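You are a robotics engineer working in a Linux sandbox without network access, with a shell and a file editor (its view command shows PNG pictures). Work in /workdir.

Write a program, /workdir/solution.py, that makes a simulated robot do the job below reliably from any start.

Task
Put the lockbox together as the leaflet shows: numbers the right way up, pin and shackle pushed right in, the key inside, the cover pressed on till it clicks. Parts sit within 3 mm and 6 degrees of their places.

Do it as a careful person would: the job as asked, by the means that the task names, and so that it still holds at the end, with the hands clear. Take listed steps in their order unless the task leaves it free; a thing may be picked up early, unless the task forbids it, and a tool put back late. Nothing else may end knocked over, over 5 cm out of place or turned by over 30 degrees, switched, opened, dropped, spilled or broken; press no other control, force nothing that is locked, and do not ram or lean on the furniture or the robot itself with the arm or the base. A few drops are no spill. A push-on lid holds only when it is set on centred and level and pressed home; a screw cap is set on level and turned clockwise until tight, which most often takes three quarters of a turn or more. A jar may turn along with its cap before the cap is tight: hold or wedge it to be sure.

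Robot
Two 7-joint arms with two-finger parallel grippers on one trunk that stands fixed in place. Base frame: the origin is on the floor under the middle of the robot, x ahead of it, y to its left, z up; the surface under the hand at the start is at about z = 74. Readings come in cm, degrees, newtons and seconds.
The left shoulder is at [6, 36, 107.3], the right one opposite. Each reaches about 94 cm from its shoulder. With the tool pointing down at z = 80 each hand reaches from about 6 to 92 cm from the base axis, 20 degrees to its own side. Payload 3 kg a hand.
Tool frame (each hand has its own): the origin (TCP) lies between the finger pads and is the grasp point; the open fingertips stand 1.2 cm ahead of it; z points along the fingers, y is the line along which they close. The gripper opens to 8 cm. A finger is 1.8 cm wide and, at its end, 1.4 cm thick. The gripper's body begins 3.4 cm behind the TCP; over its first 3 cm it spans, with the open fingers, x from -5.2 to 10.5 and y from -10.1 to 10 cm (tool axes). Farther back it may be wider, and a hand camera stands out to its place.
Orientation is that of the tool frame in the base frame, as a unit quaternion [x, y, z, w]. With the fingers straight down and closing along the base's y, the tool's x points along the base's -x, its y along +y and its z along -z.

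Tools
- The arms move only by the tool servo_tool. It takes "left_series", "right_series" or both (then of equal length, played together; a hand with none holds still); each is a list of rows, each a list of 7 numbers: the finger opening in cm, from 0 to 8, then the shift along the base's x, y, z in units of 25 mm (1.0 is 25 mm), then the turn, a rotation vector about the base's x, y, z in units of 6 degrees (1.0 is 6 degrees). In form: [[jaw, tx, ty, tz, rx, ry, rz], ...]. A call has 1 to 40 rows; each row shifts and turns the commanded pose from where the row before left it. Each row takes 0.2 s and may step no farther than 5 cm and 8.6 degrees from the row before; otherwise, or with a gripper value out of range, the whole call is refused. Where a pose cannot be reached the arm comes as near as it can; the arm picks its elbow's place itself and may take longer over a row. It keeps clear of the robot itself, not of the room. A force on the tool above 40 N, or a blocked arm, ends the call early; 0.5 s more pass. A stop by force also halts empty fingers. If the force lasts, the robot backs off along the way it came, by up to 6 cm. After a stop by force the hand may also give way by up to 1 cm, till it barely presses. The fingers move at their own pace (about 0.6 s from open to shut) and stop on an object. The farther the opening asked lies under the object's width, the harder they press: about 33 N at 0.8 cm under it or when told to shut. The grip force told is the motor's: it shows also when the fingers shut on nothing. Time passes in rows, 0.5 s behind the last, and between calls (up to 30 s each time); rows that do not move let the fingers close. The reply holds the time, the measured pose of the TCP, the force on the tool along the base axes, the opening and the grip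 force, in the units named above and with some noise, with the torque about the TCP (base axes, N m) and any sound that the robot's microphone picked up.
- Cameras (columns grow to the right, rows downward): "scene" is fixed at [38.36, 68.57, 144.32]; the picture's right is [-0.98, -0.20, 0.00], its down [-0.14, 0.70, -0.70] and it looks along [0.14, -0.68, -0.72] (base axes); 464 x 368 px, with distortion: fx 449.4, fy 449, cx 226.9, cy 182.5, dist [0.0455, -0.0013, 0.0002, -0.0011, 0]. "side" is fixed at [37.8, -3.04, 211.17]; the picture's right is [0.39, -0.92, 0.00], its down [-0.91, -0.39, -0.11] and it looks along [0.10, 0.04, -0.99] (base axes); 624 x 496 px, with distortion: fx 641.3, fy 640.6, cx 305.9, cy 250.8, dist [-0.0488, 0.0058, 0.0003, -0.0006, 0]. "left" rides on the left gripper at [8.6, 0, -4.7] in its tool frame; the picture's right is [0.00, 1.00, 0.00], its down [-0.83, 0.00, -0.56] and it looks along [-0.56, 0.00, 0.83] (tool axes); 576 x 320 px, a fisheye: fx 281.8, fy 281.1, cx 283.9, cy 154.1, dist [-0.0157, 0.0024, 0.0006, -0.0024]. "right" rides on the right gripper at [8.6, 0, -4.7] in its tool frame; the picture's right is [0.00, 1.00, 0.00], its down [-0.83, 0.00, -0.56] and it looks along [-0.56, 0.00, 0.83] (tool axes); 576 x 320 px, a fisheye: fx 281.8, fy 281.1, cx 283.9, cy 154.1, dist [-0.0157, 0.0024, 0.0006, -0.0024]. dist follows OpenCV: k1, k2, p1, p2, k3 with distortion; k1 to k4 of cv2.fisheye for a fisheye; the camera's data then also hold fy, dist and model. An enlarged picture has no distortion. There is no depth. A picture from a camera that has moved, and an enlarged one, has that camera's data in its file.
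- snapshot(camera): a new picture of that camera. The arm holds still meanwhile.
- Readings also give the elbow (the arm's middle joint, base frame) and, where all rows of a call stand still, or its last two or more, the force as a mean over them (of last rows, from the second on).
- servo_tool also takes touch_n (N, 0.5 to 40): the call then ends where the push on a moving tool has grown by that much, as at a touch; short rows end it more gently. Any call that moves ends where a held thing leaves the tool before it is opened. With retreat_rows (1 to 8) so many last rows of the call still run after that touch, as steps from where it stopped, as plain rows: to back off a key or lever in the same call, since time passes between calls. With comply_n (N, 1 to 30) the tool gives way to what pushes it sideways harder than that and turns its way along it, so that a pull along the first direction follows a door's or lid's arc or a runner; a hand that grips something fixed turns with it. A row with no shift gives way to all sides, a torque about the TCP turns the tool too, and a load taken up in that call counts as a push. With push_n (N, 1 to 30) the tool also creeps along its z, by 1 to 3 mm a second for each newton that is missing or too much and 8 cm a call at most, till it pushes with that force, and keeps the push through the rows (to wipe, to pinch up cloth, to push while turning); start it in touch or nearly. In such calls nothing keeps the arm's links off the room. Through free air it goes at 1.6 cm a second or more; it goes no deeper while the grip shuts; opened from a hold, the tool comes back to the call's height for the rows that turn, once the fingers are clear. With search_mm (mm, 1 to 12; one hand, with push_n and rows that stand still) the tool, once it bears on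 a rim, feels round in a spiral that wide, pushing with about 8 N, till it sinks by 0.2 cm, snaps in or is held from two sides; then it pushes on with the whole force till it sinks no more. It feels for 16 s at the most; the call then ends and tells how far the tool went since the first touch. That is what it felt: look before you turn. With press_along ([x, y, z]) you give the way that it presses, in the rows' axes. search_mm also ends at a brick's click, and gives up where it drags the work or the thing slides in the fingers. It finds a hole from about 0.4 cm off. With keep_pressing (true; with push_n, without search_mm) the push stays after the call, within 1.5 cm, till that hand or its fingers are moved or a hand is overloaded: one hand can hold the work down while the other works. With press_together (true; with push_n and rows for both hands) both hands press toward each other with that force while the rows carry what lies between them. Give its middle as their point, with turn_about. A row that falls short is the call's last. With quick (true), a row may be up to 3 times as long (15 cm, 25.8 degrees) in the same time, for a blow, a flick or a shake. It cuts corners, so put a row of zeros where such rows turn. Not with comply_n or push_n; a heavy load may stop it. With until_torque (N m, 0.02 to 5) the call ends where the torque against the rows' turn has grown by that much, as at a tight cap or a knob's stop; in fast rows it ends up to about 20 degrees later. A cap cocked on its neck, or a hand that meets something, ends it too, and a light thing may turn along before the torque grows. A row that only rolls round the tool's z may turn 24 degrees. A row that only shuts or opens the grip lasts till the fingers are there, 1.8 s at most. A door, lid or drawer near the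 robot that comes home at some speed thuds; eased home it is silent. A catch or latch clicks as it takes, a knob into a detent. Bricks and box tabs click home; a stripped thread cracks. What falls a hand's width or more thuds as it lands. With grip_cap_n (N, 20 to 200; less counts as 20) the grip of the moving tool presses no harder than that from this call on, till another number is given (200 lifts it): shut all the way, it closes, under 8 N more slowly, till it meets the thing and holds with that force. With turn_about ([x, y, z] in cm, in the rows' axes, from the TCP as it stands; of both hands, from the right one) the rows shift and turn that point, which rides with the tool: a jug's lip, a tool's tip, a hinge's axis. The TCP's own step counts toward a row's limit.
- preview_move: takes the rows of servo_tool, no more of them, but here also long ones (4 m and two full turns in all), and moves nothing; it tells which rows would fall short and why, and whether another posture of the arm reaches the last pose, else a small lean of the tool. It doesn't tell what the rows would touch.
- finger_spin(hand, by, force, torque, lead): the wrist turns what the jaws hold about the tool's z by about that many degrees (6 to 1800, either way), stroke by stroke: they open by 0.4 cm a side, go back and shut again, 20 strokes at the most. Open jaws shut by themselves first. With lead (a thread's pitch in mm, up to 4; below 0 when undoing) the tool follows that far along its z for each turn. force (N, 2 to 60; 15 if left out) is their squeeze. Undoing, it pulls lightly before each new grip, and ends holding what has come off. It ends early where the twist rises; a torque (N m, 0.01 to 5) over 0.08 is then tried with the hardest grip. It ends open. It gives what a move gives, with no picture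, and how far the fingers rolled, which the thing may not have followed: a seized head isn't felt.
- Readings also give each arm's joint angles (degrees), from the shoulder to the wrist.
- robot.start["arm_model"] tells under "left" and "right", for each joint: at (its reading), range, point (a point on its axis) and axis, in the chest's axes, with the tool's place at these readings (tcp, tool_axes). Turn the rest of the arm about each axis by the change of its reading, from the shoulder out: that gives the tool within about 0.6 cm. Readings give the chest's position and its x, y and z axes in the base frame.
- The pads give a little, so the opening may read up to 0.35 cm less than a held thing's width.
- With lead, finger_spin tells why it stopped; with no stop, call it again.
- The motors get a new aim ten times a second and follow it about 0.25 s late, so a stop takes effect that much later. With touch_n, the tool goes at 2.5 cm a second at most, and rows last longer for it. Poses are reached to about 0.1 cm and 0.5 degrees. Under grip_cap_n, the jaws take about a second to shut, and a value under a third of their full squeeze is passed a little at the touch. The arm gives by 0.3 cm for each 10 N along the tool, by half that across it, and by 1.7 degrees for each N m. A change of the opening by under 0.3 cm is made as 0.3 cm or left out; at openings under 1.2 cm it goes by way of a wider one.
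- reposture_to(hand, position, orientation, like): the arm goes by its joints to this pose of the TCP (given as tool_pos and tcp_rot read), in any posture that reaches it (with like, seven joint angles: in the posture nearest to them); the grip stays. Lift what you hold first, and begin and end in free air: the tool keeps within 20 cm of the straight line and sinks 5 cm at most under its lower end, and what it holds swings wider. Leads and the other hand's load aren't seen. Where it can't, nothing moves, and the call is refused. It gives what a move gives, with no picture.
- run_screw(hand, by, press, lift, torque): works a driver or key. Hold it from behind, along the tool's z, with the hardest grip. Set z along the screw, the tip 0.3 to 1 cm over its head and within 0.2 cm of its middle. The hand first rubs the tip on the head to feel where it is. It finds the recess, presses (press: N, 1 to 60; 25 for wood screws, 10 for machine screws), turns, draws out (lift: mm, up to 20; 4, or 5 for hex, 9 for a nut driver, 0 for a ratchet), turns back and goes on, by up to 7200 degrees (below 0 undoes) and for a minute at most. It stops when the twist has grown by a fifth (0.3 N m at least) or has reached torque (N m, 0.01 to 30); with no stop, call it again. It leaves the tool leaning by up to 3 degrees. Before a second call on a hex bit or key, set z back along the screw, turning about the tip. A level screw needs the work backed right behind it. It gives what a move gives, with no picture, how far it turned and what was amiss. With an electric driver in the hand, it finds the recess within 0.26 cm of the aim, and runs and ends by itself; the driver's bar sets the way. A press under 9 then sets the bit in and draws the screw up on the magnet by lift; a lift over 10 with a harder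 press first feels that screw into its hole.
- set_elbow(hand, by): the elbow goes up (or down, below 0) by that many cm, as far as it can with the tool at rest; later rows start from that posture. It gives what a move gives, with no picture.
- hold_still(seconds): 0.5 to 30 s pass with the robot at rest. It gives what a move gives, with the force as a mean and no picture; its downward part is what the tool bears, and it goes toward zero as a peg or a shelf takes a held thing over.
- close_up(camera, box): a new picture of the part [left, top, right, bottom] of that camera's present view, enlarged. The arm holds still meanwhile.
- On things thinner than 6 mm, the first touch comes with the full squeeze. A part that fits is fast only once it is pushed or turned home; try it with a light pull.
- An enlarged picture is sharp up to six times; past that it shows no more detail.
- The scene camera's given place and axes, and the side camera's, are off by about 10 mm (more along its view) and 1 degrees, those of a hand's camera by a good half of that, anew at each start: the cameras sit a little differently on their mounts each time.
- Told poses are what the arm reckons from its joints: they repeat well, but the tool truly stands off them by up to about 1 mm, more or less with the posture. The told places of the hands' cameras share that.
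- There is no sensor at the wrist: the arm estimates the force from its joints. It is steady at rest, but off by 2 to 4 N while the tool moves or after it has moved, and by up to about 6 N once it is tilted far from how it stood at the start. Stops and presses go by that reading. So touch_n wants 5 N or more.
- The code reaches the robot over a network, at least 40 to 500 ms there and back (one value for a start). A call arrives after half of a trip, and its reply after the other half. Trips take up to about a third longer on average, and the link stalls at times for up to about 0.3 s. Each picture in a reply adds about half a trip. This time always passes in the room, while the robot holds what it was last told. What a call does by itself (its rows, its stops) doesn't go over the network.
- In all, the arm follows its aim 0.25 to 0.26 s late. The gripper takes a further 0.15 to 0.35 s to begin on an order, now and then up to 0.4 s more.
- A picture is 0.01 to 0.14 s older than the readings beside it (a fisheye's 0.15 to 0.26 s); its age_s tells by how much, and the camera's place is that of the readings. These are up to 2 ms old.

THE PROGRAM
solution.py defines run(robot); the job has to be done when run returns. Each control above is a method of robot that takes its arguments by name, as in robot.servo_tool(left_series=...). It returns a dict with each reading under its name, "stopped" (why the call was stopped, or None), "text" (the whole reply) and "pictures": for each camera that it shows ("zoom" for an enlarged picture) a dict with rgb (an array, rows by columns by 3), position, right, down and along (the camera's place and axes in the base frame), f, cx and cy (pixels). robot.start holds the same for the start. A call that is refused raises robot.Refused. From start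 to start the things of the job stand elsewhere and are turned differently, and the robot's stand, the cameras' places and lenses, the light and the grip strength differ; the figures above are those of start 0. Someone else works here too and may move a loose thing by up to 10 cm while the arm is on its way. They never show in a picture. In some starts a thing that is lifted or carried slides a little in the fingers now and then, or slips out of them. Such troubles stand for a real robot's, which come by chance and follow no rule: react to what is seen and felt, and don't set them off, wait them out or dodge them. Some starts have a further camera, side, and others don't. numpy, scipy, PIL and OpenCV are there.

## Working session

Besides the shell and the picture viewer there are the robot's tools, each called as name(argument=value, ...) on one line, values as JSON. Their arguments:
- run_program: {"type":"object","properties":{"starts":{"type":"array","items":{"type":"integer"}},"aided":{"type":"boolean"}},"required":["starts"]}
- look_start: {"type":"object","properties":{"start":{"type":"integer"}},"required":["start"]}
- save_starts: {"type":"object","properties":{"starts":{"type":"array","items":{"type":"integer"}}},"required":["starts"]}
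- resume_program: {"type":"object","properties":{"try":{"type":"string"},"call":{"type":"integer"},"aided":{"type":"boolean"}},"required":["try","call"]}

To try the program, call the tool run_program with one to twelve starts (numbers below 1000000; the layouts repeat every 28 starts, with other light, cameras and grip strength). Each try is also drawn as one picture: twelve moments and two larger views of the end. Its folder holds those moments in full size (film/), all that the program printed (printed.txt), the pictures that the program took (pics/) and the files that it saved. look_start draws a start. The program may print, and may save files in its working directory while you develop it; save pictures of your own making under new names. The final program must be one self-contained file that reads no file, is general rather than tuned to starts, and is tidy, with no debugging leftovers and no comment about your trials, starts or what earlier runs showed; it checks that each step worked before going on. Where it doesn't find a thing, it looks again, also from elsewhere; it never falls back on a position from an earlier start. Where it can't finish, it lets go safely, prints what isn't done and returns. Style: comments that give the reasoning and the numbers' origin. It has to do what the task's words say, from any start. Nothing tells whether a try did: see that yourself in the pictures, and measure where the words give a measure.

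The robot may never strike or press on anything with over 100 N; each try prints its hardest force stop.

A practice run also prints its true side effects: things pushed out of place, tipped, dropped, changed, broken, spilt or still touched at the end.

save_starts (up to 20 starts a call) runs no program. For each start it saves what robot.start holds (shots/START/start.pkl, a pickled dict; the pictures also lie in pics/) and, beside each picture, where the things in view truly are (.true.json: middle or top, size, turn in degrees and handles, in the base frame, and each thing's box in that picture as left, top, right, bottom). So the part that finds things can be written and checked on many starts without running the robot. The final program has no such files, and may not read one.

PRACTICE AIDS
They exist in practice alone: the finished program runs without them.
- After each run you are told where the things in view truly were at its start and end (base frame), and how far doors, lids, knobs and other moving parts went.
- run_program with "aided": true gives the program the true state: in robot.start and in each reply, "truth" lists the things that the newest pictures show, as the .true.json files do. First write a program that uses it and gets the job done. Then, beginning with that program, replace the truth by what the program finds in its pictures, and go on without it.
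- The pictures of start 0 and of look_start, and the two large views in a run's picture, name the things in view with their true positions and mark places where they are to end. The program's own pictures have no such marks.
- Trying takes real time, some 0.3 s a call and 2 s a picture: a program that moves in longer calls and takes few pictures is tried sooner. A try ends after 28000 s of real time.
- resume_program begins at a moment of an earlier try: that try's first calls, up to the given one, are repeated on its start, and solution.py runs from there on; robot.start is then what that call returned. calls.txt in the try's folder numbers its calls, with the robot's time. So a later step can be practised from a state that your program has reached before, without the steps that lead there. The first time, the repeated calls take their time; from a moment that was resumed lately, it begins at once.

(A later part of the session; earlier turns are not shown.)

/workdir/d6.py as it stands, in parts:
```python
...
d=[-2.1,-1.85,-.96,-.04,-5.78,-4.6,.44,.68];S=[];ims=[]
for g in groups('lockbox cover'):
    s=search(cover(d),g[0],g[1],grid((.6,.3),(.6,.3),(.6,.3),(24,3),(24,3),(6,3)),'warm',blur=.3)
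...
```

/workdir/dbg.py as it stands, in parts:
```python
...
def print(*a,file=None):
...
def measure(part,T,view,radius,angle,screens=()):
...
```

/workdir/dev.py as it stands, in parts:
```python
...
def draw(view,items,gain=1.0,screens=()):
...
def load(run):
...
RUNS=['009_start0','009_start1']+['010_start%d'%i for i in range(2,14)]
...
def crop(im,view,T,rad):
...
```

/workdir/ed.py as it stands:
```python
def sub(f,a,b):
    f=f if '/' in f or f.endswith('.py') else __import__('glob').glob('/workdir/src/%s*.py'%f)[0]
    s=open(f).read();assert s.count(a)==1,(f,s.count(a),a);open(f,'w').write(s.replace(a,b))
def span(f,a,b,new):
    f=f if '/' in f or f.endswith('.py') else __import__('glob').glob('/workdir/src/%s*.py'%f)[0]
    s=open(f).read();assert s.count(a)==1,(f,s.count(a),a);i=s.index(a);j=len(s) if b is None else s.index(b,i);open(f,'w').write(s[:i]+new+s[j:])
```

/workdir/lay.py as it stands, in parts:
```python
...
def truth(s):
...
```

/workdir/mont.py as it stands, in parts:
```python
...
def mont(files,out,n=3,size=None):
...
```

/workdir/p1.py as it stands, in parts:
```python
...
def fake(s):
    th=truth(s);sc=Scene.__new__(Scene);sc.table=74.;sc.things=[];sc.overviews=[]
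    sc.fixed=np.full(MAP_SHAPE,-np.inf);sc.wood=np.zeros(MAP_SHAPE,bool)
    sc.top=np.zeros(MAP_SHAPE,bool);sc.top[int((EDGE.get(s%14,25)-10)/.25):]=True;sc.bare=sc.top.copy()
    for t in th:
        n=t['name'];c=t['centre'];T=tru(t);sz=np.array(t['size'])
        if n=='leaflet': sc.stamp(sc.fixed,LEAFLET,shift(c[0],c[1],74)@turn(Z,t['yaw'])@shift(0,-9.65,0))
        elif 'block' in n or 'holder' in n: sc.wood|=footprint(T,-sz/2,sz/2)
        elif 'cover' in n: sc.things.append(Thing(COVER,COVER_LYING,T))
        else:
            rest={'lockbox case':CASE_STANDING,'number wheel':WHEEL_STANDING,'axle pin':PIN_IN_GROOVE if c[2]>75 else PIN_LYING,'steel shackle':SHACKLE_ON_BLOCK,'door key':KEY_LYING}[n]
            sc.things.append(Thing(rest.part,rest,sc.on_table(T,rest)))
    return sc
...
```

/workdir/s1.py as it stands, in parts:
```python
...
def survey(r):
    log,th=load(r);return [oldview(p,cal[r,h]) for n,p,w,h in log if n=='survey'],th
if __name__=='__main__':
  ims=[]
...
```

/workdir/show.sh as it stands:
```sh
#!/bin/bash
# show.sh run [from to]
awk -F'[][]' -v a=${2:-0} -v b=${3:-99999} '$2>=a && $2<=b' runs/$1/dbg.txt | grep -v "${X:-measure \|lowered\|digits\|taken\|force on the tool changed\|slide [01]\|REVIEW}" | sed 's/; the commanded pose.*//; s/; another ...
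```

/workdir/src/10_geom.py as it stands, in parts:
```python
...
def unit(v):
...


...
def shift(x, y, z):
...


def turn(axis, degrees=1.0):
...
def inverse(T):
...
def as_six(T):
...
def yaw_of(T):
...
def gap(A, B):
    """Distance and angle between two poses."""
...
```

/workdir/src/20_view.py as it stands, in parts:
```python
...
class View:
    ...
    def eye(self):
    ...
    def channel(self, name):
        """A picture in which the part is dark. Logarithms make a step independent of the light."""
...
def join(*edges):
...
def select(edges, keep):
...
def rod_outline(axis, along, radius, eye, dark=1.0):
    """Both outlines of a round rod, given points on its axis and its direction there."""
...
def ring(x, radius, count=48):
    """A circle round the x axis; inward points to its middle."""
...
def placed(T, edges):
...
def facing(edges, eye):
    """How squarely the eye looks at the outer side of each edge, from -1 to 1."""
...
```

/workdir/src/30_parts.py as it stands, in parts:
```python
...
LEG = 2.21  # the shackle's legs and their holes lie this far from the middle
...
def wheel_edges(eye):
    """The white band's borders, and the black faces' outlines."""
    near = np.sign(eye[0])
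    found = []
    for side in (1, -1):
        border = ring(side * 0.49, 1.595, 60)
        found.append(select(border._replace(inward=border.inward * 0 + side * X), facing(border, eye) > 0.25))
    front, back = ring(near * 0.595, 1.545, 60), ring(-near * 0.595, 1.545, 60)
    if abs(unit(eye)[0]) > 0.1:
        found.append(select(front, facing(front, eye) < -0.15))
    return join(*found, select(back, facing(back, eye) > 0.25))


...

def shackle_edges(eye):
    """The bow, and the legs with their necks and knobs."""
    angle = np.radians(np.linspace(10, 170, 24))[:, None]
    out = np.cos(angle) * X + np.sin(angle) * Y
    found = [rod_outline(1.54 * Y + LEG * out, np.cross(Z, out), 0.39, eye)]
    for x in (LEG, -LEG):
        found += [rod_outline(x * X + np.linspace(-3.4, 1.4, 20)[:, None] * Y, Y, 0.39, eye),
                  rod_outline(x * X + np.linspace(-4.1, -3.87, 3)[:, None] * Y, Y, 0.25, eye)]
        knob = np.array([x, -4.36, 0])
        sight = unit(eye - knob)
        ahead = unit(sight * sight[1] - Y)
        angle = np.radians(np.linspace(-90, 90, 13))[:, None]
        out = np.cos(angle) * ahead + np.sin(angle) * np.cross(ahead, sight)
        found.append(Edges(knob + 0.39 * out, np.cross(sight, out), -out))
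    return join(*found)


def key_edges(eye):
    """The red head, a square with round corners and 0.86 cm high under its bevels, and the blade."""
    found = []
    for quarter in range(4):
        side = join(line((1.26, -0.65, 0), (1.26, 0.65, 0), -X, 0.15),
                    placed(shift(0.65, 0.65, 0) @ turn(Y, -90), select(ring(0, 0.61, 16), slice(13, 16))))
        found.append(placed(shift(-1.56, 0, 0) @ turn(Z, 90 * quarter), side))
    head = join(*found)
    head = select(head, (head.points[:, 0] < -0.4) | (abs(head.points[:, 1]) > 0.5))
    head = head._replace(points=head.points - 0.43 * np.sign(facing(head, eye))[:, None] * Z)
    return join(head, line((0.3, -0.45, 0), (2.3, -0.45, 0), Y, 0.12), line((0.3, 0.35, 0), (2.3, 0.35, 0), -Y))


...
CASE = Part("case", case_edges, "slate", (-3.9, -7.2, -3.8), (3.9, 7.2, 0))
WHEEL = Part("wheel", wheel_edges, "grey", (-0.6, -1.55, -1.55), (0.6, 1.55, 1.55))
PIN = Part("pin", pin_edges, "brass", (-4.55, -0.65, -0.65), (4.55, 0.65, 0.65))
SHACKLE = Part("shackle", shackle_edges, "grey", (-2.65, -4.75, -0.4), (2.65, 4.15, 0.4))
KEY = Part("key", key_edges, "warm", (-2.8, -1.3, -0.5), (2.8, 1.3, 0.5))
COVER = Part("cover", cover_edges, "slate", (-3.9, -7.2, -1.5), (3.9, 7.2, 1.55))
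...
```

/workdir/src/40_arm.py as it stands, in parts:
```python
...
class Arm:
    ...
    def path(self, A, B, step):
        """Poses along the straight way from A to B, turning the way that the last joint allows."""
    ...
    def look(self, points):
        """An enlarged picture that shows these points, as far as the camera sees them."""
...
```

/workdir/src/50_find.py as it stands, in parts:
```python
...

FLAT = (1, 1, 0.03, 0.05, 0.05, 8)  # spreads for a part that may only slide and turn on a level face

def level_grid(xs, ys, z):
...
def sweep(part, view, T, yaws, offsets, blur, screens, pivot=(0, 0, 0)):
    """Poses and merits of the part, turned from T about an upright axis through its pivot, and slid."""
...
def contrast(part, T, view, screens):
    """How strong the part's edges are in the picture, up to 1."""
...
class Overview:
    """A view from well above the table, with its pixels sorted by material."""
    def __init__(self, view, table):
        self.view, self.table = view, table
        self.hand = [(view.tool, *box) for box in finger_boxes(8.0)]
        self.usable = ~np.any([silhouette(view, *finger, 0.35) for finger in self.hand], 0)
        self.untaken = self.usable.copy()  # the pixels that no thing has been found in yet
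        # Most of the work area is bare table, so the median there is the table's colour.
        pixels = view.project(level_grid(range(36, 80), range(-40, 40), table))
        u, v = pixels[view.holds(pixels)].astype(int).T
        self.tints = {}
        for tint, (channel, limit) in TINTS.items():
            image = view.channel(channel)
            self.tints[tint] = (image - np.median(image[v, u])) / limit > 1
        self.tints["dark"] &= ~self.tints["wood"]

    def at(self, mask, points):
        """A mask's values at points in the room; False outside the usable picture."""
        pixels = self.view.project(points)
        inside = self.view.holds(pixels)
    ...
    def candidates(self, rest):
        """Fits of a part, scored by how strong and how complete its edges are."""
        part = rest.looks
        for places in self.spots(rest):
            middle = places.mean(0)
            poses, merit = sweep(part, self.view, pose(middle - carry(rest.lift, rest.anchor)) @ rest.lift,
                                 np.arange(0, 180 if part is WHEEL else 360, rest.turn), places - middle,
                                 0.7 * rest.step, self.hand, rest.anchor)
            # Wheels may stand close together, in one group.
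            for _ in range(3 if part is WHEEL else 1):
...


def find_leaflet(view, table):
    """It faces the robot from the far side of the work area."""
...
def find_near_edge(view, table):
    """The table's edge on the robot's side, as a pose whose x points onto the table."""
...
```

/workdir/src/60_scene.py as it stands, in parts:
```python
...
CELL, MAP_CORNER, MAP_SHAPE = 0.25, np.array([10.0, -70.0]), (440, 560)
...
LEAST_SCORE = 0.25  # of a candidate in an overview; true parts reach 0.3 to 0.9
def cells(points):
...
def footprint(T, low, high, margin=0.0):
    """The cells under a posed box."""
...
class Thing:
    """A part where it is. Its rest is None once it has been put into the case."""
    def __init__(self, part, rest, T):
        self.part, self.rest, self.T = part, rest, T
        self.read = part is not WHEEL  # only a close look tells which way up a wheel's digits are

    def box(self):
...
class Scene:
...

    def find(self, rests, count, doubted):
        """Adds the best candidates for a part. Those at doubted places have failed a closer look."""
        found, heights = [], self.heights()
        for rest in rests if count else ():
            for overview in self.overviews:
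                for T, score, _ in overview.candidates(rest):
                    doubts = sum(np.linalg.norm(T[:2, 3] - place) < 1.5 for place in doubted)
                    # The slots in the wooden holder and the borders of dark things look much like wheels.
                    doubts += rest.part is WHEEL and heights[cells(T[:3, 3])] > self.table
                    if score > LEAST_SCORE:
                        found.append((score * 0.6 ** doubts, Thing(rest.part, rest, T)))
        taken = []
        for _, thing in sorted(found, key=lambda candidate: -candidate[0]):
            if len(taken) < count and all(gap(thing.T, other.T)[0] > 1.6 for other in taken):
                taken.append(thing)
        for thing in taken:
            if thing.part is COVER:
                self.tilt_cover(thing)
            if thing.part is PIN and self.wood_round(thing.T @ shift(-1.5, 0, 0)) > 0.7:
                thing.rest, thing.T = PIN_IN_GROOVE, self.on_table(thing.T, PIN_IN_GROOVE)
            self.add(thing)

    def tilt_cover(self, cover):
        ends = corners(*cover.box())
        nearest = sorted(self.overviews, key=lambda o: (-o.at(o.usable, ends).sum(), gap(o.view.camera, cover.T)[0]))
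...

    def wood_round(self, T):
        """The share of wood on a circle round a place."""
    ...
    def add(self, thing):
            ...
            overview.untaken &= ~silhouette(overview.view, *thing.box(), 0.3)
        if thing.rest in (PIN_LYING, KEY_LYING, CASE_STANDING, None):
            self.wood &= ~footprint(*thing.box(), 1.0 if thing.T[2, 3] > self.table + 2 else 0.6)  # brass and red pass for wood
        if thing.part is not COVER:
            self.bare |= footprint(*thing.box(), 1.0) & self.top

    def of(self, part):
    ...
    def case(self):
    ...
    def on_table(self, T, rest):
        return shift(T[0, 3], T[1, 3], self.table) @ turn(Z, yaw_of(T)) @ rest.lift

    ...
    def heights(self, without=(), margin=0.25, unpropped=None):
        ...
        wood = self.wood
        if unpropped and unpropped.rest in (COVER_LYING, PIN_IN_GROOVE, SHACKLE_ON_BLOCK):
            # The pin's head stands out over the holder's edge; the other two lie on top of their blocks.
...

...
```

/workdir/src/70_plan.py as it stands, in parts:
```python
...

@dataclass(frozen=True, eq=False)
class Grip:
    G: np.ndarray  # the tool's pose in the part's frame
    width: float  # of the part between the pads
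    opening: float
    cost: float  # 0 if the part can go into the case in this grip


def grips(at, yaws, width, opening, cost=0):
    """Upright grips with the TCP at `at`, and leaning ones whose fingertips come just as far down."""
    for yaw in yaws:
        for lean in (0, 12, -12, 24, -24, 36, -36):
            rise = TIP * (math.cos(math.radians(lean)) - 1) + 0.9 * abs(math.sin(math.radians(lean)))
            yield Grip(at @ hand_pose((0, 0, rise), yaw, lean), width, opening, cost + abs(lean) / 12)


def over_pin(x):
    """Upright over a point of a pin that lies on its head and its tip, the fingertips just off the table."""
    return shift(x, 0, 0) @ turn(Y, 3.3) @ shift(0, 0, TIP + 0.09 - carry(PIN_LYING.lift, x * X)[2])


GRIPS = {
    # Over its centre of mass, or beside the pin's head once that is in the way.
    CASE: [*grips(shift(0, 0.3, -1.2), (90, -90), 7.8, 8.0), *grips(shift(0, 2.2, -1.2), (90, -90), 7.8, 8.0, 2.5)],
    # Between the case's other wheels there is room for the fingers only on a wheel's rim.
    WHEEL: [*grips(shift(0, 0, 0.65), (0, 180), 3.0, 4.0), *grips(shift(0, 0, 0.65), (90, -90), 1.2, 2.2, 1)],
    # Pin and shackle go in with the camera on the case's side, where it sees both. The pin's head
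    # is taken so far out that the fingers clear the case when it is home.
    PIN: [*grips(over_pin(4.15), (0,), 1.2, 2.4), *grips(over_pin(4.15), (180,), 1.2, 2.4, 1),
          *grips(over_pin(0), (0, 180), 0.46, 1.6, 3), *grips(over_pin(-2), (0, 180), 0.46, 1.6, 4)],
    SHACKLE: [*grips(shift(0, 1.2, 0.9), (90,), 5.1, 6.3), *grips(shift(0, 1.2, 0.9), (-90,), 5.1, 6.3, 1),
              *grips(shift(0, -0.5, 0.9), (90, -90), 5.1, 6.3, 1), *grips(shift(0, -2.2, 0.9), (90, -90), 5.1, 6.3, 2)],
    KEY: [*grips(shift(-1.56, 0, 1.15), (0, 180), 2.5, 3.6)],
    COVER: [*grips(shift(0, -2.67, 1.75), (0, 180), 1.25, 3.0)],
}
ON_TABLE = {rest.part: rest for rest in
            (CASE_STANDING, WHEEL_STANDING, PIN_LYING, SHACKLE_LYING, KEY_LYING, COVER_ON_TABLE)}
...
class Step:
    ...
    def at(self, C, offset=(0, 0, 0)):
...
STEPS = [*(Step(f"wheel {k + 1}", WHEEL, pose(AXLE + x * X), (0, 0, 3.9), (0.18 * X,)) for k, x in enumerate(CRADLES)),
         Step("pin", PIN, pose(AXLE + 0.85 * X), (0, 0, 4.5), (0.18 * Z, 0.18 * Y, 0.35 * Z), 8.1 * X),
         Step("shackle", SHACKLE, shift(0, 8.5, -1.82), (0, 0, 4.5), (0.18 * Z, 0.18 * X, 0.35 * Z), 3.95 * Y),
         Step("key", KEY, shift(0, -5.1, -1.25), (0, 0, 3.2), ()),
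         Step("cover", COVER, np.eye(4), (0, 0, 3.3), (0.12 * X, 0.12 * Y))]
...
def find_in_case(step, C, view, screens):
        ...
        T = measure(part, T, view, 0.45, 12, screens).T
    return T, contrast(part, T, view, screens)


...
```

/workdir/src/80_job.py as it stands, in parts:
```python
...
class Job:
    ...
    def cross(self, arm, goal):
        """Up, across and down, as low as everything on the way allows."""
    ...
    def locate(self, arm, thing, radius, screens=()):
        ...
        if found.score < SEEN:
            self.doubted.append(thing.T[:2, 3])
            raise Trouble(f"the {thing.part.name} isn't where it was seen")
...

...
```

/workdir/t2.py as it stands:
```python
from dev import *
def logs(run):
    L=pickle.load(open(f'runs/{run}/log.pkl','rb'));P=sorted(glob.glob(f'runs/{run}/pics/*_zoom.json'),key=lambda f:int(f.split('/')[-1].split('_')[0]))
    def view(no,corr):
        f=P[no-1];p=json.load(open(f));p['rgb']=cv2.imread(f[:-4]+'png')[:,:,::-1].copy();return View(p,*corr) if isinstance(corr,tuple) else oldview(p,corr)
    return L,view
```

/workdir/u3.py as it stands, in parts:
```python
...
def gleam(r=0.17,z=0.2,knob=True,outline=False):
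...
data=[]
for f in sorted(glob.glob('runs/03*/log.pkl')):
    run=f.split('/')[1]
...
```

```bash
cd /workdir; cat > u4.py <<'E'
from u3 import *
import collections
G=replace(SHACKLE,edges=gleam(.25,.1,outline=True))
P={p.name:p for p in(CASE,WHEEL,PIN,KEY)};P['shackle']=G
R=collections.defaultdict(list)
for f in sorted(glob.glob('runs/03*/log.pkl')):
    run=f.split('/')[1]
    L,view=logs(run)
    for e in L:
        if e['kind']=='measure' and len(R[e['part']])<70:
            v=view(e['no'],e['corr']);p=P[e['part']];ref=e['out'] if p is not G or e['T'][2,3]>75 else e['T']
            row=[]
            for T in(ref@shift(.1,-.1,0),ref@shift(1.2,1.5,0)@turn(Z,25)):
                g=measure(p,T,v,.3,2.1,e['screens']);row+=[g.score,contrast(p,g.T,v,e['screens'])]
                if len(row)==2:d=as_six(inverse(ref)@g.T)
            R[e['part']].append(row)
            if p is G: print(run,e['call'],np.round(row,2),d[[0,1,5]].round(2))
for k,r in R.items():
    r=np.array(r);print(k,len(r),'present score',np.sort(r[:,0])[[0,1,2,3,len(r)//2]].round(2),'contrast',np.sort(r[:,1])[[0,1,2,3,len(r)//2]].round(2),'absent',np.sort(r[:,2])[-3:].round(2),np.sort(r[:,3])[-3:].round(2))
E
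python3 u4.py
```

```text
030_start13 417 [0.72 0.57 0.14 0.13] [0.   0.09 0.06]
030_start13 421 [0.64 0.57 0.13 0.1 ] [-0.01 -0.04  0.11]
030_start2 301 [0.64 0.54 0.08 0.09] [-0.01 -0.03  0.02]
030_start2 305 [0.62 0.49 0.11 0.11] [-0.02 -0.12 -0.39]
033_start1 288 [0.7  0.52 0.09 0.12] [-0.   -0.01  0.05]
033_start1 291 [0.66 0.51 0.16 0.12] [-0.    0.    0.02]
033_start1 307 [0.74 0.43 0.1  0.12] [0.01 0.03 0.26]
033_start3 248 [0.67 0.52 0.12 0.12] [-0.03 -0.02  0.05]
033_start3 297 [0.4  0.47 0.06 0.07] [ 0.01 -0.23  0.25]
033_start3 345 [0.64 0.52 0.09 0.11] [-0.   -0.01 -0.01]
033_start3 349 [0.63 0.48 0.08 0.14] [-0.02  0.01  0.13]
033_start3 374 [0.57 0.47 0.11 0.13] [0.07 0.1  0.6 ]
033_start3 378 [0.07 0.08 0.   0.02] [-0.48  0.02  1.7 ]
033_start5 244 [0.72 0.54 0.12 0.1 ] [-0.01  0.01  0.19]
033_start5 247 [0.57 0.47 0.16 0.16] [-0.    0.    0.26]
033_start5 267 [0.56 0.4  0.11 0.09] [0.1  0.1  0.19]
033_start5 270 [0.67 0.42 0.08 0.09] [ 0.02 -0.03  1.63]
case 54 present score [0.88 0.88 0.9  0.92 0.99] contrast [0.28 0.31 0.38 0.38 0.77] absent [0.24 0.29 0.29] [0.17 0.17 0.18]
wheel 58 present score [0.   0.2  0.28 0.28 0.95] contrast [0.05 0.23 0.26 0.28 0.58] absent [0.2  0.21 0.25] [0.12 0.12 0.15]
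pin 10 present score [0.87 0.87 0.92 0.93 0.97] contrast [0.78 0.79 0.79 0.82 0.87] absent [0.04 0.09 0.09] [0.04 0.05 0.05]
shackle 17 present score [0.07 0.4  0.56 0.57 0.64] contrast [0.08 0.4  0.42 0.43 0.49] absent [0.14 0.16 0.16] [0.13 0.14 0.16]Traceback (most recent call last):
  File "/workdir/u4.py", line 19, in <module>
    r=np.array(r);print(k,len(r),'present score',np.sort(r[:,0])[[0,1,2,3,len(r)//2]].round(2),'contrast',np.sort(r[:,1])[[0,1,2,3,len(r)//2]].round(2),'absent',np.sort(r[:,2])[-3:].round(2),np.sort(r[:,3])[-3:].round(2))
                                                 ~~~~~~~~~~~~~~~^^^^^^^^^^^^^^^^^^^^^
IndexError: index 2 is out of bounds for axis 0 with size 2
```

```bash
cd /workdir; python3 - <<'E'
import pickle,numpy as np
np.set_printoptions(suppress=True,linewidth=200,precision=0)
for r in ('033_start0','033_start1','033_start3','033_start5'):
    J=pickle.load(open(f'runs/{r}/joints.pkl','rb'))
    for h in('left','right'):
        a=np.array([j[3] for j in J if j[1]==h]);print(r,h,'min',a.min(0),'max',a.max(0))
J=pickle.load(open('runs/033_start3/joints.pkl','rb'));last=None
for n,h,p,j in J:
    if h=='left' and n<470 and (last is None or abs(np.array(j)-last)[[0,2]].max()>25): print(n,np.array(p),np.array(j));last=np.array(j)
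E
```

```text
033_start0 left min [  -3.  -84. -112.   76. -104.   19. -136.] max [164.  45.  20. 165.  39. 100.  84.]
033_start0 right min [-104.  -58.  -39.  108.  -34.   -2. -176.] max [ 91.  28. 108. 167.  33. 100.  33.]
033_start1 left min [  -8.  -84. -117.   76. -102.   20. -160.] max [164.  55.  26. 165.  48. 106.  95.]
033_start1 right min [-99. -56. -25.  71. -24.   1. -61.] max [ 57.  61. 103. 165.  30.  98.  22.]
033_start3 left min [ -10.  -84. -149.   54. -102.   17. -178.] max [164.  69.  23. 165.  38.  98. 120.]
033_start3 right min [-146.  -57.  -11.   52.  -77.    6. -132.] max [ 26.  75. 132. 165.  31. 100.  65.]
033_start5 left min [  -8.  -85. -157.   72.  -96.   16. -141.] max [164.  55.  26. 165.  70. 100. 120.]
033_start5 right min [ -10.  -61.  -65.   55.  -71.  -21. -152.] max [124.  73.  16. 165.  37.  88.  65.]
4 [ 33.  46. 104.] [ -6. -50. -14. 164. -12.  65. -10.]
30 [ 58.   0. 105.] [23. 24. 12. 87.  4. 82. 33.]
44 [ 33.  46. 104.] [  3. -52. -23. 164. -20.  66.  -4.]
81 [42. -0. 82.] [ 32.  21.  12. 134. -10.  25. -12.]
90 [ 33.  46. 104.] [-10. -49. -10. 165.  -9.  64. -13.]
181 [47.  2. 81.] [ 60.  25. -19. 130.  17.  27.  54.]
243 [ 33.  46. 104.] [  9. -53. -29. 163. -24.  68.   1.]
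266 [ 58.   5. 105.] [ 40.  19. -13.  94.  11.  80.  24.]
329 [ 33.  46. 104.] [ 28. -65. -44. 162. -40.  79.  15.]
371 [ 37. -13.  83.] [  73.   28.  -15.  120.   12.   33. -173.]
382 [ 36.  28. 103.] [ 44. -24. -31. 144.  -3.  86.  19.]
424 [ 58.  33. 105.] [ 61.  10. -61. 112.   9.  78.  -4.]
435 [ 38.   5. 111.] [ 74. -28. -24. 143. -33.  55.  69.]
440 [ 33.  46. 104.] [ 38. -74. -50. 161. -48.  87.  23.]
458 [ 36.  23. 103.] [ 80. -35. -58. 141. -12.  86.  39.]
461 [ 58.  23. 105.] [ 127.  -22. -107.  109.  -16.   79.   26.]
467 [ 58.  -5. 105.] [ 72.  41. -53.  76.  37.  92.  19.]
```

```bash
cd /workdir; X=zzzz ./show.sh 033_start0 55 190 | cut -c1-170; python3 - <<'E'
import pickle,numpy as np
np.set_printoptions(suppress=True,linewidth=200,precision=0)
J=pickle.load(open('runs/033_start0/joints.pkl','rb'))
for n,h,p,j in J:
    if 125<n<142: print(n,h,np.array(p))
E
sed -n 135,141p runs/033_start0/calls.txt | cut -c1-200
```

```text
[63] 63s    stop stopped in row 28 (right hand): the force on the tool changed by as much as was asked; the []
[66] 72s table 73.990 [-0.3  0.2  0.1]
[66] 72s SURVEY case(60.9 0.2 88) cover(53.1 33.0 -177) key(45.3 4.4 173) pin(60.1 -18.2 -92) shackle(77.2 -18.8 -68) wheel(44.6 -7.4 35) wheel(57.9 1
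[66] 72s PLAN wheel 1 : case at [60.9  0.2] 88, left arm, cost 0.8 (grip 0 lean 0) -> [36. -6.] -1
[75] 102s   measure case 1.00 [-0.03  0.1   0.06  0.13]
[77] 104s   measure case 0.95 [-0.    0.01  0.03 -0.04]
[79] 108s   lowered [0.01 0.02 0.04] [0.4 0.4 0.4]
[81] 111s   taken, width 7.8
[85] 120s   lowered [-0.01 -0.01  0.09] [-0.1 -1.6 -3.5]
[89] 125s PLAN wheel 1 : wheel at [57.9 15. ] 108, left arm, cost 0.1 (grip 0 lean 0) 
[94] 131s   measure wheel 0.97 [-0.05  0.08  0.01  0.26]
[94] 131s   digits -0.68
[94] 131s PLAN wheel 1 : wheel at [57.9 14.9] -71, left arm, cost 0.1 (grip 0 lean 0) 
[96] 134s   measure wheel 0.88 [-0.05  0.01  0.    0.14]
[99] 139s   lowered [ 0.04  0.09 -0.03] [-1.1 -0.9  0.3]
[101] 142s   taken, width 2.95
[106] 149s   held wheel 0.77 [-0.05 -0.   -0.05  0.   -0.44  0.12]
[107] 149s   measure case 0.97 [ 0.05  0.01  0.01 -0.29]
[111] 156s   lowered [-0.01 -0.05 -0.01] [-0.2 -1.8  0.4]
[118] 164s REVIEW done: 1
[118] 164s PLAN wheel 2 : wheel at [44.6 -7.4] 35, left arm, cost 0.1 (grip 0 lean 0) 
[123] 173s   measure wheel 0.97 [-0.03  0.02  0.01  2.06]
[123] 173s   digits -0.73
[123] 173s PLAN wheel 2 : wheel at [44.5 -7.4] -142, left arm, cost 0.1 (grip 0 lean 0) 
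[128] 181s   measure wheel 0.97 [-0.03  0.01  0.    0.03]
[132] 185s   measure wheel 0.86 [-0.   -0.02  0.02 -0.5 ]
[135] 189s   lowered [-0.04  0.05  0.01] [-2.   0.1  1.2]
[137] 192s   taken, width 2.98
[139] 192s    stop stopped in row 18 (left hand): the held thing left the tool
[139] 197s !! the left hand didn't get where it was sent (stopped in row 18 (left hand): the held thing left the tool
[186] 254s SURVEY case(36.1 -6.0 -1) cover(53.2 33.0 -177) key(45.3 4.4 174) pin(60.7 -18.4 -94) shackle(77.1 -18.9 -68) wheel(49.9 -18.0 13)
[186] 254s PLAN wheel 2 : wheel at [ 49.9 -18. ] 13, right arm, cost 0.3 (grip 0 lean 0) 
[190] 279s   measure wheel 0.96 [-0.12  0.06 -0.01  0.44]
[190] 279s   digits -0.87
[190] 279s PLAN wheel 2 : wheel at [ 49.8 -18. ] -166, right arm, cost 0.3 (grip 0 lean 0) 
126 left [45. -7. 84.]
127 left [45. -7. 84.]
129 left [45. -7. 79.]
130 left [45. -7. 79.]
131 left [45. -7. 79.]
133 left [45. -7. 79.]
134 left [45. -7. 79.]
135 left [45. -7. 76.]
136 left [45. -7. 76.]
137 left [45. -7. 79.]
139 left [37. -6. 82.]
141 left [45. -7. 81.]
135 189.4 s servo_tool
136 190.8 s servo_tool
137 192.4 s servo_tool
138 192.6 s preview_move
139 196.6 s servo_tool
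140 196.7 s preview_move
141 201.1 s servo_tool
```

```bash
cd /workdir; cp -r src v/src_033; cat > e1.py <<'E'
from ed import *
# ---- parts
sub('30','''    if abs(unit(eye)[0]) > 0.1:
        found.append(select(front, facing(front, eye) < -0.15))
''','''    axial = abs(unit(eye)[0])
    if axial > 0.1:
        found.append(select(front, facing(front, eye) < (0.25 if axial > 0.6 else -0.15)))
''')
sub('30','''def shackle_edges(eye):
    """The bow, and the legs with their necks and knobs."""
    angle = np.radians(np.linspace(10, 170, 24))[:, None]
    out = np.cos(angle) * X + np.sin(angle) * Y
    found = [rod_outline(1.54 * Y + LEG * out, np.cross(Z, out), 0.39, eye)]
    for x in (LEG, -LEG):
        found += [rod_outline(x * X + np.linspace(-3.4, 1.4, 20)[:, None] * Y, Y, 0.39, eye),
                  rod_outline(x * X + np.linspace(-4.1, -3.87, 3)[:, None] * Y, Y, 0.25, eye)]
''','''def bent_rod(radius, eye, dark=1.0):
    """The shackle's bow, and its legs down to their necks."""
    angle = np.radians(np.linspace(10, 170, 24))[:, None]
    out = np.cos(angle) * X + np.sin(angle) * Y
    legs = [rod_outline(x * X + np.linspace(-3.4, 1.4, 20)[:, None] * Y, Y, radius, eye, dark) for x in (LEG, -LEG)]
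    return join(rod_outline(1.54 * Y + LEG * out, np.cross(Z, out), radius, eye, dark), *legs)


def shackle_edges(eye):
    """The rod, with the neck and the knob at each of its ends."""
    found = [bent_rod(0.39, eye)]
    for x in (LEG, -LEG):
        found.append(rod_outline(x * X + np.linspace(-4.1, -3.87, 3)[:, None] * Y, Y, 0.25, eye))
''')
sub('30','''def key_edges(eye):''','''def gleam_edges(eye):
    """Lying steel mirrors what it lies on and has its shadow beside it, so either side of its outline may be
    the darker one. What tells it on any ground is the bright line along its top."""
    outline, spot = shackle_edges(eye), placed(turn(Y, 90), ring(0, 0.25, 10))
    knobs = [placed(shift(x, -4.36, 0), spot._replace(inward=-spot.inward)) for x in (LEG, -LEG)]
    return join(outline._replace(inward=0 * outline.inward),
                placed(shift(0, 0, 0.1), join(bent_rod(0.25, eye, -1.0), *knobs)))


def key_edges(eye):''')
# ---- find
span('50','@dataclass(frozen=True, eq=False)\nclass Rest','FLAT = (1, 1','''@dataclass(frozen=True, eq=False)
class Rest:
    """A way for a part to lie, and how to look for it."""
    part: Part
    lift: np.ndarray  # its pose over the spot of the table under its origin; None if it rests on the case
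    tint: str
    anchor: tuple  # this point of the part lies...
    near: float  # ...within so many cm of the tint (if negative: so far inside it)
    step: float  # between the places that are tried
    turn: float  # between the yaws that are tried; no edge is then missed by much over half a step
    propped: bool = False  # on a piece of wood

    @property
    def looks(self):
        return replace(SHACKLE, edges=gleam_edges) if self.part is SHACKLE else self.part


CASE_STANDING = Rest(CASE, shift(0, 0, 3.82), "dark", (0, 0, 0), -2.0, 0.5, 5)
COVER_LYING = Rest(COVER, shift(0, 0, 1.5), "dark", (0, 0, 0.35), -2.0, 0.6, 6)
COVER_ON_BLOCK = replace(COVER_LYING, lift=shift(0, 0, 2.0), propped=True)
WHEEL_STANDING = Rest(WHEEL, shift(0, 0, 1.55), "dark", (0, 0, 0), 1.0, 0.25, 12)
WHEEL_FLAT = Rest(WHEEL, shift(0, 0, 0.6) @ turn(Y, -90), "dark", (0.6, 0, 0), -0.9, 0.2, 360)
PIN_LYING = Rest(PIN, shift(0, 0, 0.43) @ turn(Y, -3.3), "brass", (3.8, 0, 0), 0.3, 0.25, 3)
PIN_IN_GROOVE = replace(PIN_LYING, lift=shift(0, 0, 1.5), propped=True)
SHACKLE_LYING = Rest(SHACKLE, shift(0, 0, 0.39), "gleam", (LEG, -1, 0), 0.15, 0.25, 4)
SHACKLE_ON_BLOCK = replace(SHACKLE_LYING, lift=shift(0, 0, 2.2), propped=True)
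KEY_LYING = Rest(KEY, shift(0, 0, 0.5), "red", (-1.56, 0, 0.4), -0.5, 0.2, 8)

# In the order of search: what is found first is not mistaken for something else later.
RESTS = {COVER: [COVER_ON_BLOCK], KEY: [KEY_LYING], PIN: [PIN_LYING, PIN_IN_GROOVE],
         SHACKLE: [SHACKLE_LYING, SHACKLE_ON_BLOCK], WHEEL: [WHEEL_STANDING, WHEEL_FLAT]}
ON_TABLE = {rest.part: rest for rest in
            (CASE_STANDING, WHEEL_STANDING, PIN_LYING, SHACKLE_LYING, KEY_LYING, COVER_LYING)}
ON_CASE = {part: replace(ON_TABLE[part], lift=None) for part in (PIN, SHACKLE, COVER)}

''')
sub('50','''        self.tints["dark"] &= ~self.tints["wood"]
''','''        self.tints["dark"] &= ~self.tints["wood"]
        # A line up to 0.8 cm wide that is brighter than both its sides.
        width = 2 * round(0.4 * view.f / (view.eye[2] - table)) + 1
        self.tints["gleam"] = cv2.morphologyEx(view.channel("grey"), cv2.MORPH_TOPHAT, np.ones((width, width))) > 0.12
''')
sub('50','''180 if part is WHEEL else 360''','''180 if rest is WHEEL_STANDING else 360''')
span('70','ON_TABLE = {rest.part','@dataclass(frozen=True, eq=False)\nclass Step','\n\n')
# ---- scene
span('60','    def find(self, rests','    def tilt_cover','''    def find(self, rests, count, doubted):
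        """Adds the best candidates for a part. Those at doubted places have failed a closer look."""
        found, heights = [], self.heights()
        for rest in rests if count > 0 else ():
            for overview in self.overviews:
                for T, score, _ in overview.candidates(rest):
                    score *= 0.6 ** sum(how is rest and gap(T, where)[0] < 1.5 for how, where in doubted)
                    if score > LEAST_SCORE:
                        if rest.part in (PIN, SHACKLE):
                            odd = rest.propped != (self.wood_round(T) > 0.6)
                        else:
                            # The slots in the wooden holder and the borders of dark things look much like wheels.
                            odd = rest.part is WHEEL and heights[cells(T[:3, 3])] > self.table
                        found.append((score * 0.6 ** odd, Thing(rest.part, rest, T)))
        taken = []
        for _, thing in sorted(found, key=lambda candidate: -candidate[0]):
            if len(taken) < count and all(gap(thing.T, other.T)[0] > 1.6 for other in taken):
                taken.append(thing)
        for thing in taken:
            if thing.part is COVER:
                self.tilt_cover(thing)
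            self.add(thing)

''')
sub('60','''        self.read = part is not WHEEL  # only''','''        self.read = rest is not WHEEL_STANDING  # only''')
sub('60','''        if thing.rest in (PIN_LYING, KEY_LYING, CASE_STANDING, None):
            self.wood &= ~footprint(*thing.box(), 1.0 if thing.T[2, 3] > self.table + 2 else 0.6)  # brass and red pass for wood
''','''        if not thing.rest or (thing.part in (PIN, KEY, CASE) and not thing.rest.propped):
            # Brass and red pass for wood.
            self.wood &= ~footprint(*thing.box(), 1.0 if thing.T[2, 3] > self.table + 2 else 0.6)
''')
sub('60','''turn(Z, yaw_of(T)) @ rest.lift''','''turn(Z, yaw_of(T @ inverse(rest.lift))) @ rest.lift''')
sub('60','''unpropped.rest in (COVER_LYING, PIN_IN_GROOVE, SHACKLE_ON_BLOCK):''','''unpropped.rest.propped:''')
sub('80','''self.doubted.append(thing.T[:2, 3])''','''self.doubted.append((thing.rest, thing.T))''')
E
python3 e1.py; sed -i 's/Thing(COVER,COVER_LYING,T)/Thing(COVER,COVER_ON_BLOCK,T)/' p1.py
cat > s3.py <<'E'
from s1 import *
import time
NAMES={'case':'lockbox case','cover':'lockbox cover','wheel':'number wheel','pin':'axle pin','shackle':'steel shackle','key':'door key','leaflet':'leaflet'}
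def err(part,T,th):
    t=min((t for t in th if t['name']==NAMES[part.name]),key=lambda t:np.linalg.norm(np.array(t['centre'])[:2]-T[:2,3]))
    e=(yaw_of(T)-t['yaw']+180)%360-180
    if part is WHEEL: e=(e+90)%180-90
    return np.linalg.norm(np.array(t['centre'])[:2]-T[:2,3]),T[2,3]-t['centre'][2],e
def picture(sc):
    h=sc.heights();im=np.zeros(MAP_SHAPE+(3,),np.uint8);im[sc.bare]=(200,200,200);k=h>74
    im[k]=cv2.applyColorMap(np.uint8(np.clip((h-74)*30,0,255)),cv2.COLORMAP_JET)[k];return np.ascontiguousarray(im[::-1,::-1][60:,40:-40])
SC={}
_c=Overview.candidates
def cand(s,rest):
    for f in _c(s,rest): SC.setdefault(rest.part,[]).append((f.score,f.T));yield f
Overview.candidates=cand
def scores(sc):
    out=[]
    for p in (PIN,SHACKLE,WHEEL):
        th=sc.of(p);c=SC.get(p,[])
        true=[max([s for s,T in c if gap(T,t.T)[0]<.8],default=0) for t in th]
        false=max([s for s,T in c if all(gap(T,t.T)[0]>(2.2 if p is WHEEL else 6) for t in th)],default=0)
        out.append('%s %.2f/%.2f'%(p.name[:3],min(true,default=0),false))
    SC.clear();return out
if __name__=='__main__':
  ims=[]
  for r in RUNS[int(sys.argv[1])::int(sys.argv[2])]:
    vs,th=survey(r);t0=time.time()
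    f=find_leaflet(vs[3],74);e=find_near_edge(vs[4],74)
    sc=Scene([vs[i] for i in(1,2,4,5,7,8)],f.T,e,74.)
    sc.find([CASE_STANDING],1,[])
    for p,rests in RESTS.items(): sc.find(rests,3 if p is WHEEL else 1,[])
    print(r[4:],'%.0fs'%(time.time()-t0),*['%s %.1f %.1f %d|'%(t.part.name[:3],*err(t.part,t.T,th)) for t in sc.things if t.part in(PIN,SHACKLE) or err(t.part,t.T,th)[0]>.6],len(sc.things),*scores(sc),flush=True)
E
export OMP_NUM_THREADS=1; python3 s3.py 0 2 & python3 s3.py 1 2; wait
```

```text
start0 27s pin 0.2 -0.0 0| sha 0.1 -0.0 0| 8 pin 0.48/0.00 sha 0.44/0.18 whe 0.44/0.27
start1 28s pin 0.1 -0.1 0| sha 0.2 -0.0 0| 7 pin 0.67/0.14 sha 0.41/0.15 whe 0.44/0.24
start3 21s pin 0.3 -0.1 0| sha 0.1 -0.0 0| 8 pin 0.53/0.00 sha 0.41/0.11 whe 0.35/0.21
start2 27s pin 0.0 -0.1 0| sha 0.3 -0.0 0| whe 19.3 0.1 -20| 8 pin 0.68/0.14 sha 0.43/0.14 whe 0.34/0.33
start5 22s pin 0.0 -0.1 0| sha 0.3 -0.0 0| 8 pin 0.63/0.00 sha 0.35/0.18 whe 0.40/0.23
start4 27s pin 0.3 0.0 -2| sha 0.2 -0.0 0| 8 pin 0.43/0.00 sha 0.43/0.15 whe 0.45/0.31
start7 23s pin 0.1 -0.1 0| sha 0.2 -0.0 0| 8 pin 0.70/0.00 sha 0.38/0.13 whe 0.40/0.24
start6 26s pin 0.1 -0.1 0| sha 0.2 -0.0 0| 8 pin 0.70/0.00 sha 0.44/0.12 whe 0.42/0.21
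start9 28s pin 0.2 -0.1 0| sha 0.2 -0.0 0| 7 pin 0.67/0.12 sha 0.43/0.14 whe 0.42/0.23
start8 22s pin 0.2 -0.1 0| sha 0.2 0.0 0| 8 pin 0.61/0.00 sha 0.36/0.13 whe 0.40/0.26
start11 25s pin 0.1 -0.1 0| sha 0.2 -0.0 0| 7 pin 0.65/0.21 sha 0.45/0.21 whe 0.39/0.29
start10 30s pin 0.0 -0.1 0| sha 0.2 -0.0 0| 8 pin 0.65/0.00 sha 0.39/0.17 whe 0.42/0.37
start13 26s pin 0.2 -0.1 0| sha 0.1 -0.0 0| 8 pin 0.64/0.00 sha 0.42/0.18 whe 0.44/0.36
start12 25s pin 0.3 -0.1 0| sha 0.2 -0.0 0| 8 pin 0.70/0.00 sha 0.39/0.13 whe 0.45/0.26
```

```bash
cd /workdir; cat > s5.py <<'E'
from t2 import *
import time
def scene_of(run,call):
    L,view=logs(run);e=[e for e in L if e['kind']=='survey' and e['call']==call][0]
    vs=[view(*x) for x in e['views']]
    n=max(x[0] for x in e['views'][:4])
    # the leaflet view is not logged
    sc=Scene(vs,None,find_near_edge(vs[3],e['table']),e['table'])
    sc.find([CASE_STANDING],1,[])
    for k in e['done']: sc.add(Thing(STEPS[k].part,None,STEPS[k].at(sc.case.T)))
    return sc,e
if __name__=='__main__':
  for run,call,part in (('033_start1',349,SHACKLE),('033_start3',413,SHACKLE),('033_start5',372,SHACKLE),('030_start13',518,SHACKLE),('033_start0',None,WHEEL)):
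    if call is None: call=[e['call'] for e in logs(run)[0] if e['kind']=='survey'][-1]
    sc,e=scene_of(run,call);t0=time.time();out=[]
    for rest in RESTS[part]:
        for k,o in enumerate(sc.overviews):
            out+=[(round(f.score,2),k,f.T[:3,3].round(1).tolist(),round(yaw_of(f.T))) for f in o.candidates(rest) if f.T[0,3]<80]
    print(run,'%.0fs'%(time.time()-t0),*[(float(o[0]),*o[1:]) for o in sorted(out)[::-1][:6]],sep='\n  ')
E
export OMP_NUM_THREADS=1; python3 s5.py; python3 - <<'E'
import sys;sys.path.insert(0,'/workdir')
from lay import truth
for t in truth(11): print(t['name'],t['centre'],t['yaw'])
E
```

```text
033_start1
  23s
  (0.29, 5, [50.2, -12.0, 74.4], 0)
  (0.29, 3, [49.8, -11.8, 74.4], 0)
  (0.24, 2, [49.8, -12.0, 74.4], -1)
  (0.23, 5, [50.1, -12.9, 76.2], -1)
  (0.2, 2, [50.1, -11.7, 76.2], 2)
  (0.19, 3, [48.9, -12.0, 76.2], -2)
033_start3
  7s
  (0.28, 4, [37.7, -21.2, 74.4], 48)
  (0.25, 4, [37.5, -21.5, 76.2], 48)
  (0.19, 1, [73.0, 25.3, 74.4], -90)
  (0.18, 2, [71.7, 28.2, 74.4], 172)
  (0.17, 1, [71.9, 25.5, 76.2], -90)
  (0.16, 2, [70.8, 28.9, 74.4], 33)
033_start5
  17s
  (0.29, 4, [48.0, -9.3, 74.3], -156)
  (0.29, 3, [48.5, -3.7, 74.3], -72)
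  (0.29, 3, [48.3, -10.8, 74.3], -157)
  (0.29, 2, [48.0, -9.2, 74.3], -156)
  (0.28, 4, [47.0, -10.0, 76.2], -157)
  (0.27, 5, [47.6, -9.2, 74.3], -156)
030_start13
  27s
  (0.37, 3, [32.3, -3.3, 74.2], 94)
  (0.33, 3, [56.7, 16.8, 76.1], -108)
  (0.31, 3, [34.5, -3.2, 74.2], -83)
  (0.29, 3, [36.0, -6.6, 76.1], 167)
  (0.28, 3, [58.4, 17.5, 74.2], -108)
  (0.25, 4, [36.5, -3.6, 74.2], 168)
033_start0
  4s
  (0.51, 2, [46.7, -18.9, 74.6], -110)
  (0.44, 5, [46.6, -18.8, 74.6], 124)
  (0.31, 3, [46.5, -18.8, 75.5], 155)
  (0.29, 4, [46.3, -19.0, 75.5], 26)
  (0.27, 5, [76.1, -16.8, 75.5], 106)
  (0.23, 5, [74.7, -17.2, 75.5], 102)
axle pin [46.8, -5.2, 74.5] -74.0
door key [60.4, 24.2, 74.5] 171.0
leaflet [98.8, 2.6, 87.3] -90.0
lockbox case [58.7, 9.5, 75.9] -26.0
lockbox cover [78.3, 31.1, 76.2] -45.0
number wheel [68.9, 3.6, 75.5] 136.0
number wheel [73.8, 5.8, 75.5] 117.0
number wheel [78.7, -22.6, 75.5] 48.0
shackle block [74.2, -11.2, 74.9] -96.0
steel shackle [75.6, -11.3, 76.2] -96.0
wheel holder [61.0, -10.0, 74.8] -90.0
```

```bash
cd /workdir; cat > s6.py <<'E'
from s5 import *
import s1
def gl(r,z):
    def f(eye):
        spot=placed(turn(Y, 90), ring(0, r, 10))
        knobs = [placed(shift(x, -4.36, 0), spot._replace(inward=-spot.inward)) for x in (LEG, -LEG)]
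        return placed(shift(0, 0, z), join(bent_rod(r, eye, -1.0), *knobs))
    return replace(SHACKLE,edges=f)
V=[gl(.17,.1),gl(.25,.1),SHACKLE_LYING.looks]
ims=[]
for run,call in (('033_start1',349),('033_start3',413),('033_start5',372),('030_start13',518),('033_start3',59),('033_start5',65)):
    sc,e=scene_of(run,call);out=[]
    sc.find([PIN_LYING],1-(3 in e['done']),[]);sc.find([COVER_ON_BLOCK],1,[])
    for rest in RESTS[SHACKLE]:
        for k,o in enumerate(sc.overviews):
            for f in o.candidates(rest):
                if f.T[0,3]<90 and f.score>.17: out.append((f.score,k,f.T,o))
    out.sort(key=lambda o:-o[0]);print(run)
    for s,k,T,o in out[:5]:
        r=[]
        for p in V:
            st=np.arange(-.2,.21,.1);P,m=sweep(p,o.view,T,[-2,0,2],level_grid(st,st,0.).reshape(-1,3),.1,o.hand);r.append(m.max())
        print('  %.2f'%s,k,T[:3,3].round(1),round(yaw_of(T)),np.round(r,2));ims.append(crop(draw(o.view,[(SHACKLE.edges,T)]),o.view,T,8))
    ims+=[ims[0]*0]*(5-len(out[:5]))
mont(ims,'v/a.png',5,260)
E
export OMP_NUM_THREADS=1; python3 s6.py & python3 - <<'E'
import sys;sys.path.insert(0,'/workdir')
from s3 import *
vs,th=survey('010_start11');f=find_leaflet(vs[3],74);e=find_near_edge(vs[4],74)
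sc=Scene([vs[i] for i in(1,2,4,5,7,8)],f.T,e,74.)
sc.find([CASE_STANDING],1,[])
for p in (COVER,KEY): sc.find(RESTS[p],1,[]);print(p.name,[(round(s,2),T[:3,3].round(1)) for s,T in SC.get(p,[])])
E
wait
```

```text
cover [(np.float64(0.2), array([78.5, 31.3, 76. ])), (np.float64(0.09), array([75.2, 27.7, 76. ]))]
key [(np.float64(0.83), array([60.3, 24.1, 74.5])), (np.float64(0.86), array([60.4, 24.2, 74.5])), (np.float64(0.84), array([60.4, 24.2, 74.5]))]
033_start1
  0.29 3 [ 49.8 -11.8  74.4] 0 [0.65 0.5  0.39]
  0.29 1 [88.2 21.6 74.4] 178 [0.31 0.39 0.38]
  0.29 5 [ 50.2 -12.   74.4] 0 [0.67 0.5  0.39]
  0.27 1 [86.5 21.8 76.2] 177 [0.3  0.37 0.36]
  0.24 2 [ 49.8 -12.   74.4] -1 [0.71 0.45 0.39]
033_start3
  0.28 4 [ 37.7 -21.2  74.4] 48 [0.58 0.48 0.38]
  0.25 4 [ 37.5 -21.5  76.2] 48 [0.38 0.28 0.31]
033_start5
  0.29 3 [ 48.3 -10.8  74.3] -157 [0.55 0.45 0.39]
  0.29 3 [48.5 -3.7 74.3] -72 [0.27 0.34 0.41]
  0.29 4 [48.  -9.3 74.3] -156 [0.58 0.56 0.43]
  0.29 2 [48.  -9.2 74.3] -156 [0.66 0.48 0.39]
  0.28 4 [ 47.  -10.   76.2] -157 [0.38 0.36 0.35]
030_start13
  0.37 3 [32.3 -3.3 74.2] 94 [0.47 0.48 0.48]
  0.31 3 [34.5 -3.2 74.2] -83 [0.4  0.41 0.4 ]
  0.30 1 [87.6 13.6 74.2] 178 [0.3  0.38 0.39]
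  0.29 3 [36.  -6.6 76.1] 167 [0.34 0.37 0.39]
  0.28 2 [87.5 15.1 74.2] 177 [0.28 0.35 0.37]
033_start3
  0.33 2 [ 82.8 -12.5  76.2] -116 [0.34 0.32 0.37]
  0.29 5 [ 82.4 -12.5  76.2] -116 [0.52 0.5  0.42]
  0.29 5 [ 84.5 -12.2  74.4] -120 [0.36 0.39 0.38]
  0.27 5 [ 81.4 -10.5  74.4] 60 [0.37 0.39 0.36]
  0.25 5 [ 80.  -11.4  76.2] 65 [0.42 0.42 0.35]
033_start5
  0.26 1 [88.6 21.9 76.2] -169 [0.29 0.36 0.36]
  0.22 5 [ 87.3 -23.7  76.2] -75 [0.28 0.31 0.26]
  0.20 5 [ 84.9 -24.3  76.2] 105 [0.23 0.26 0.25]
```

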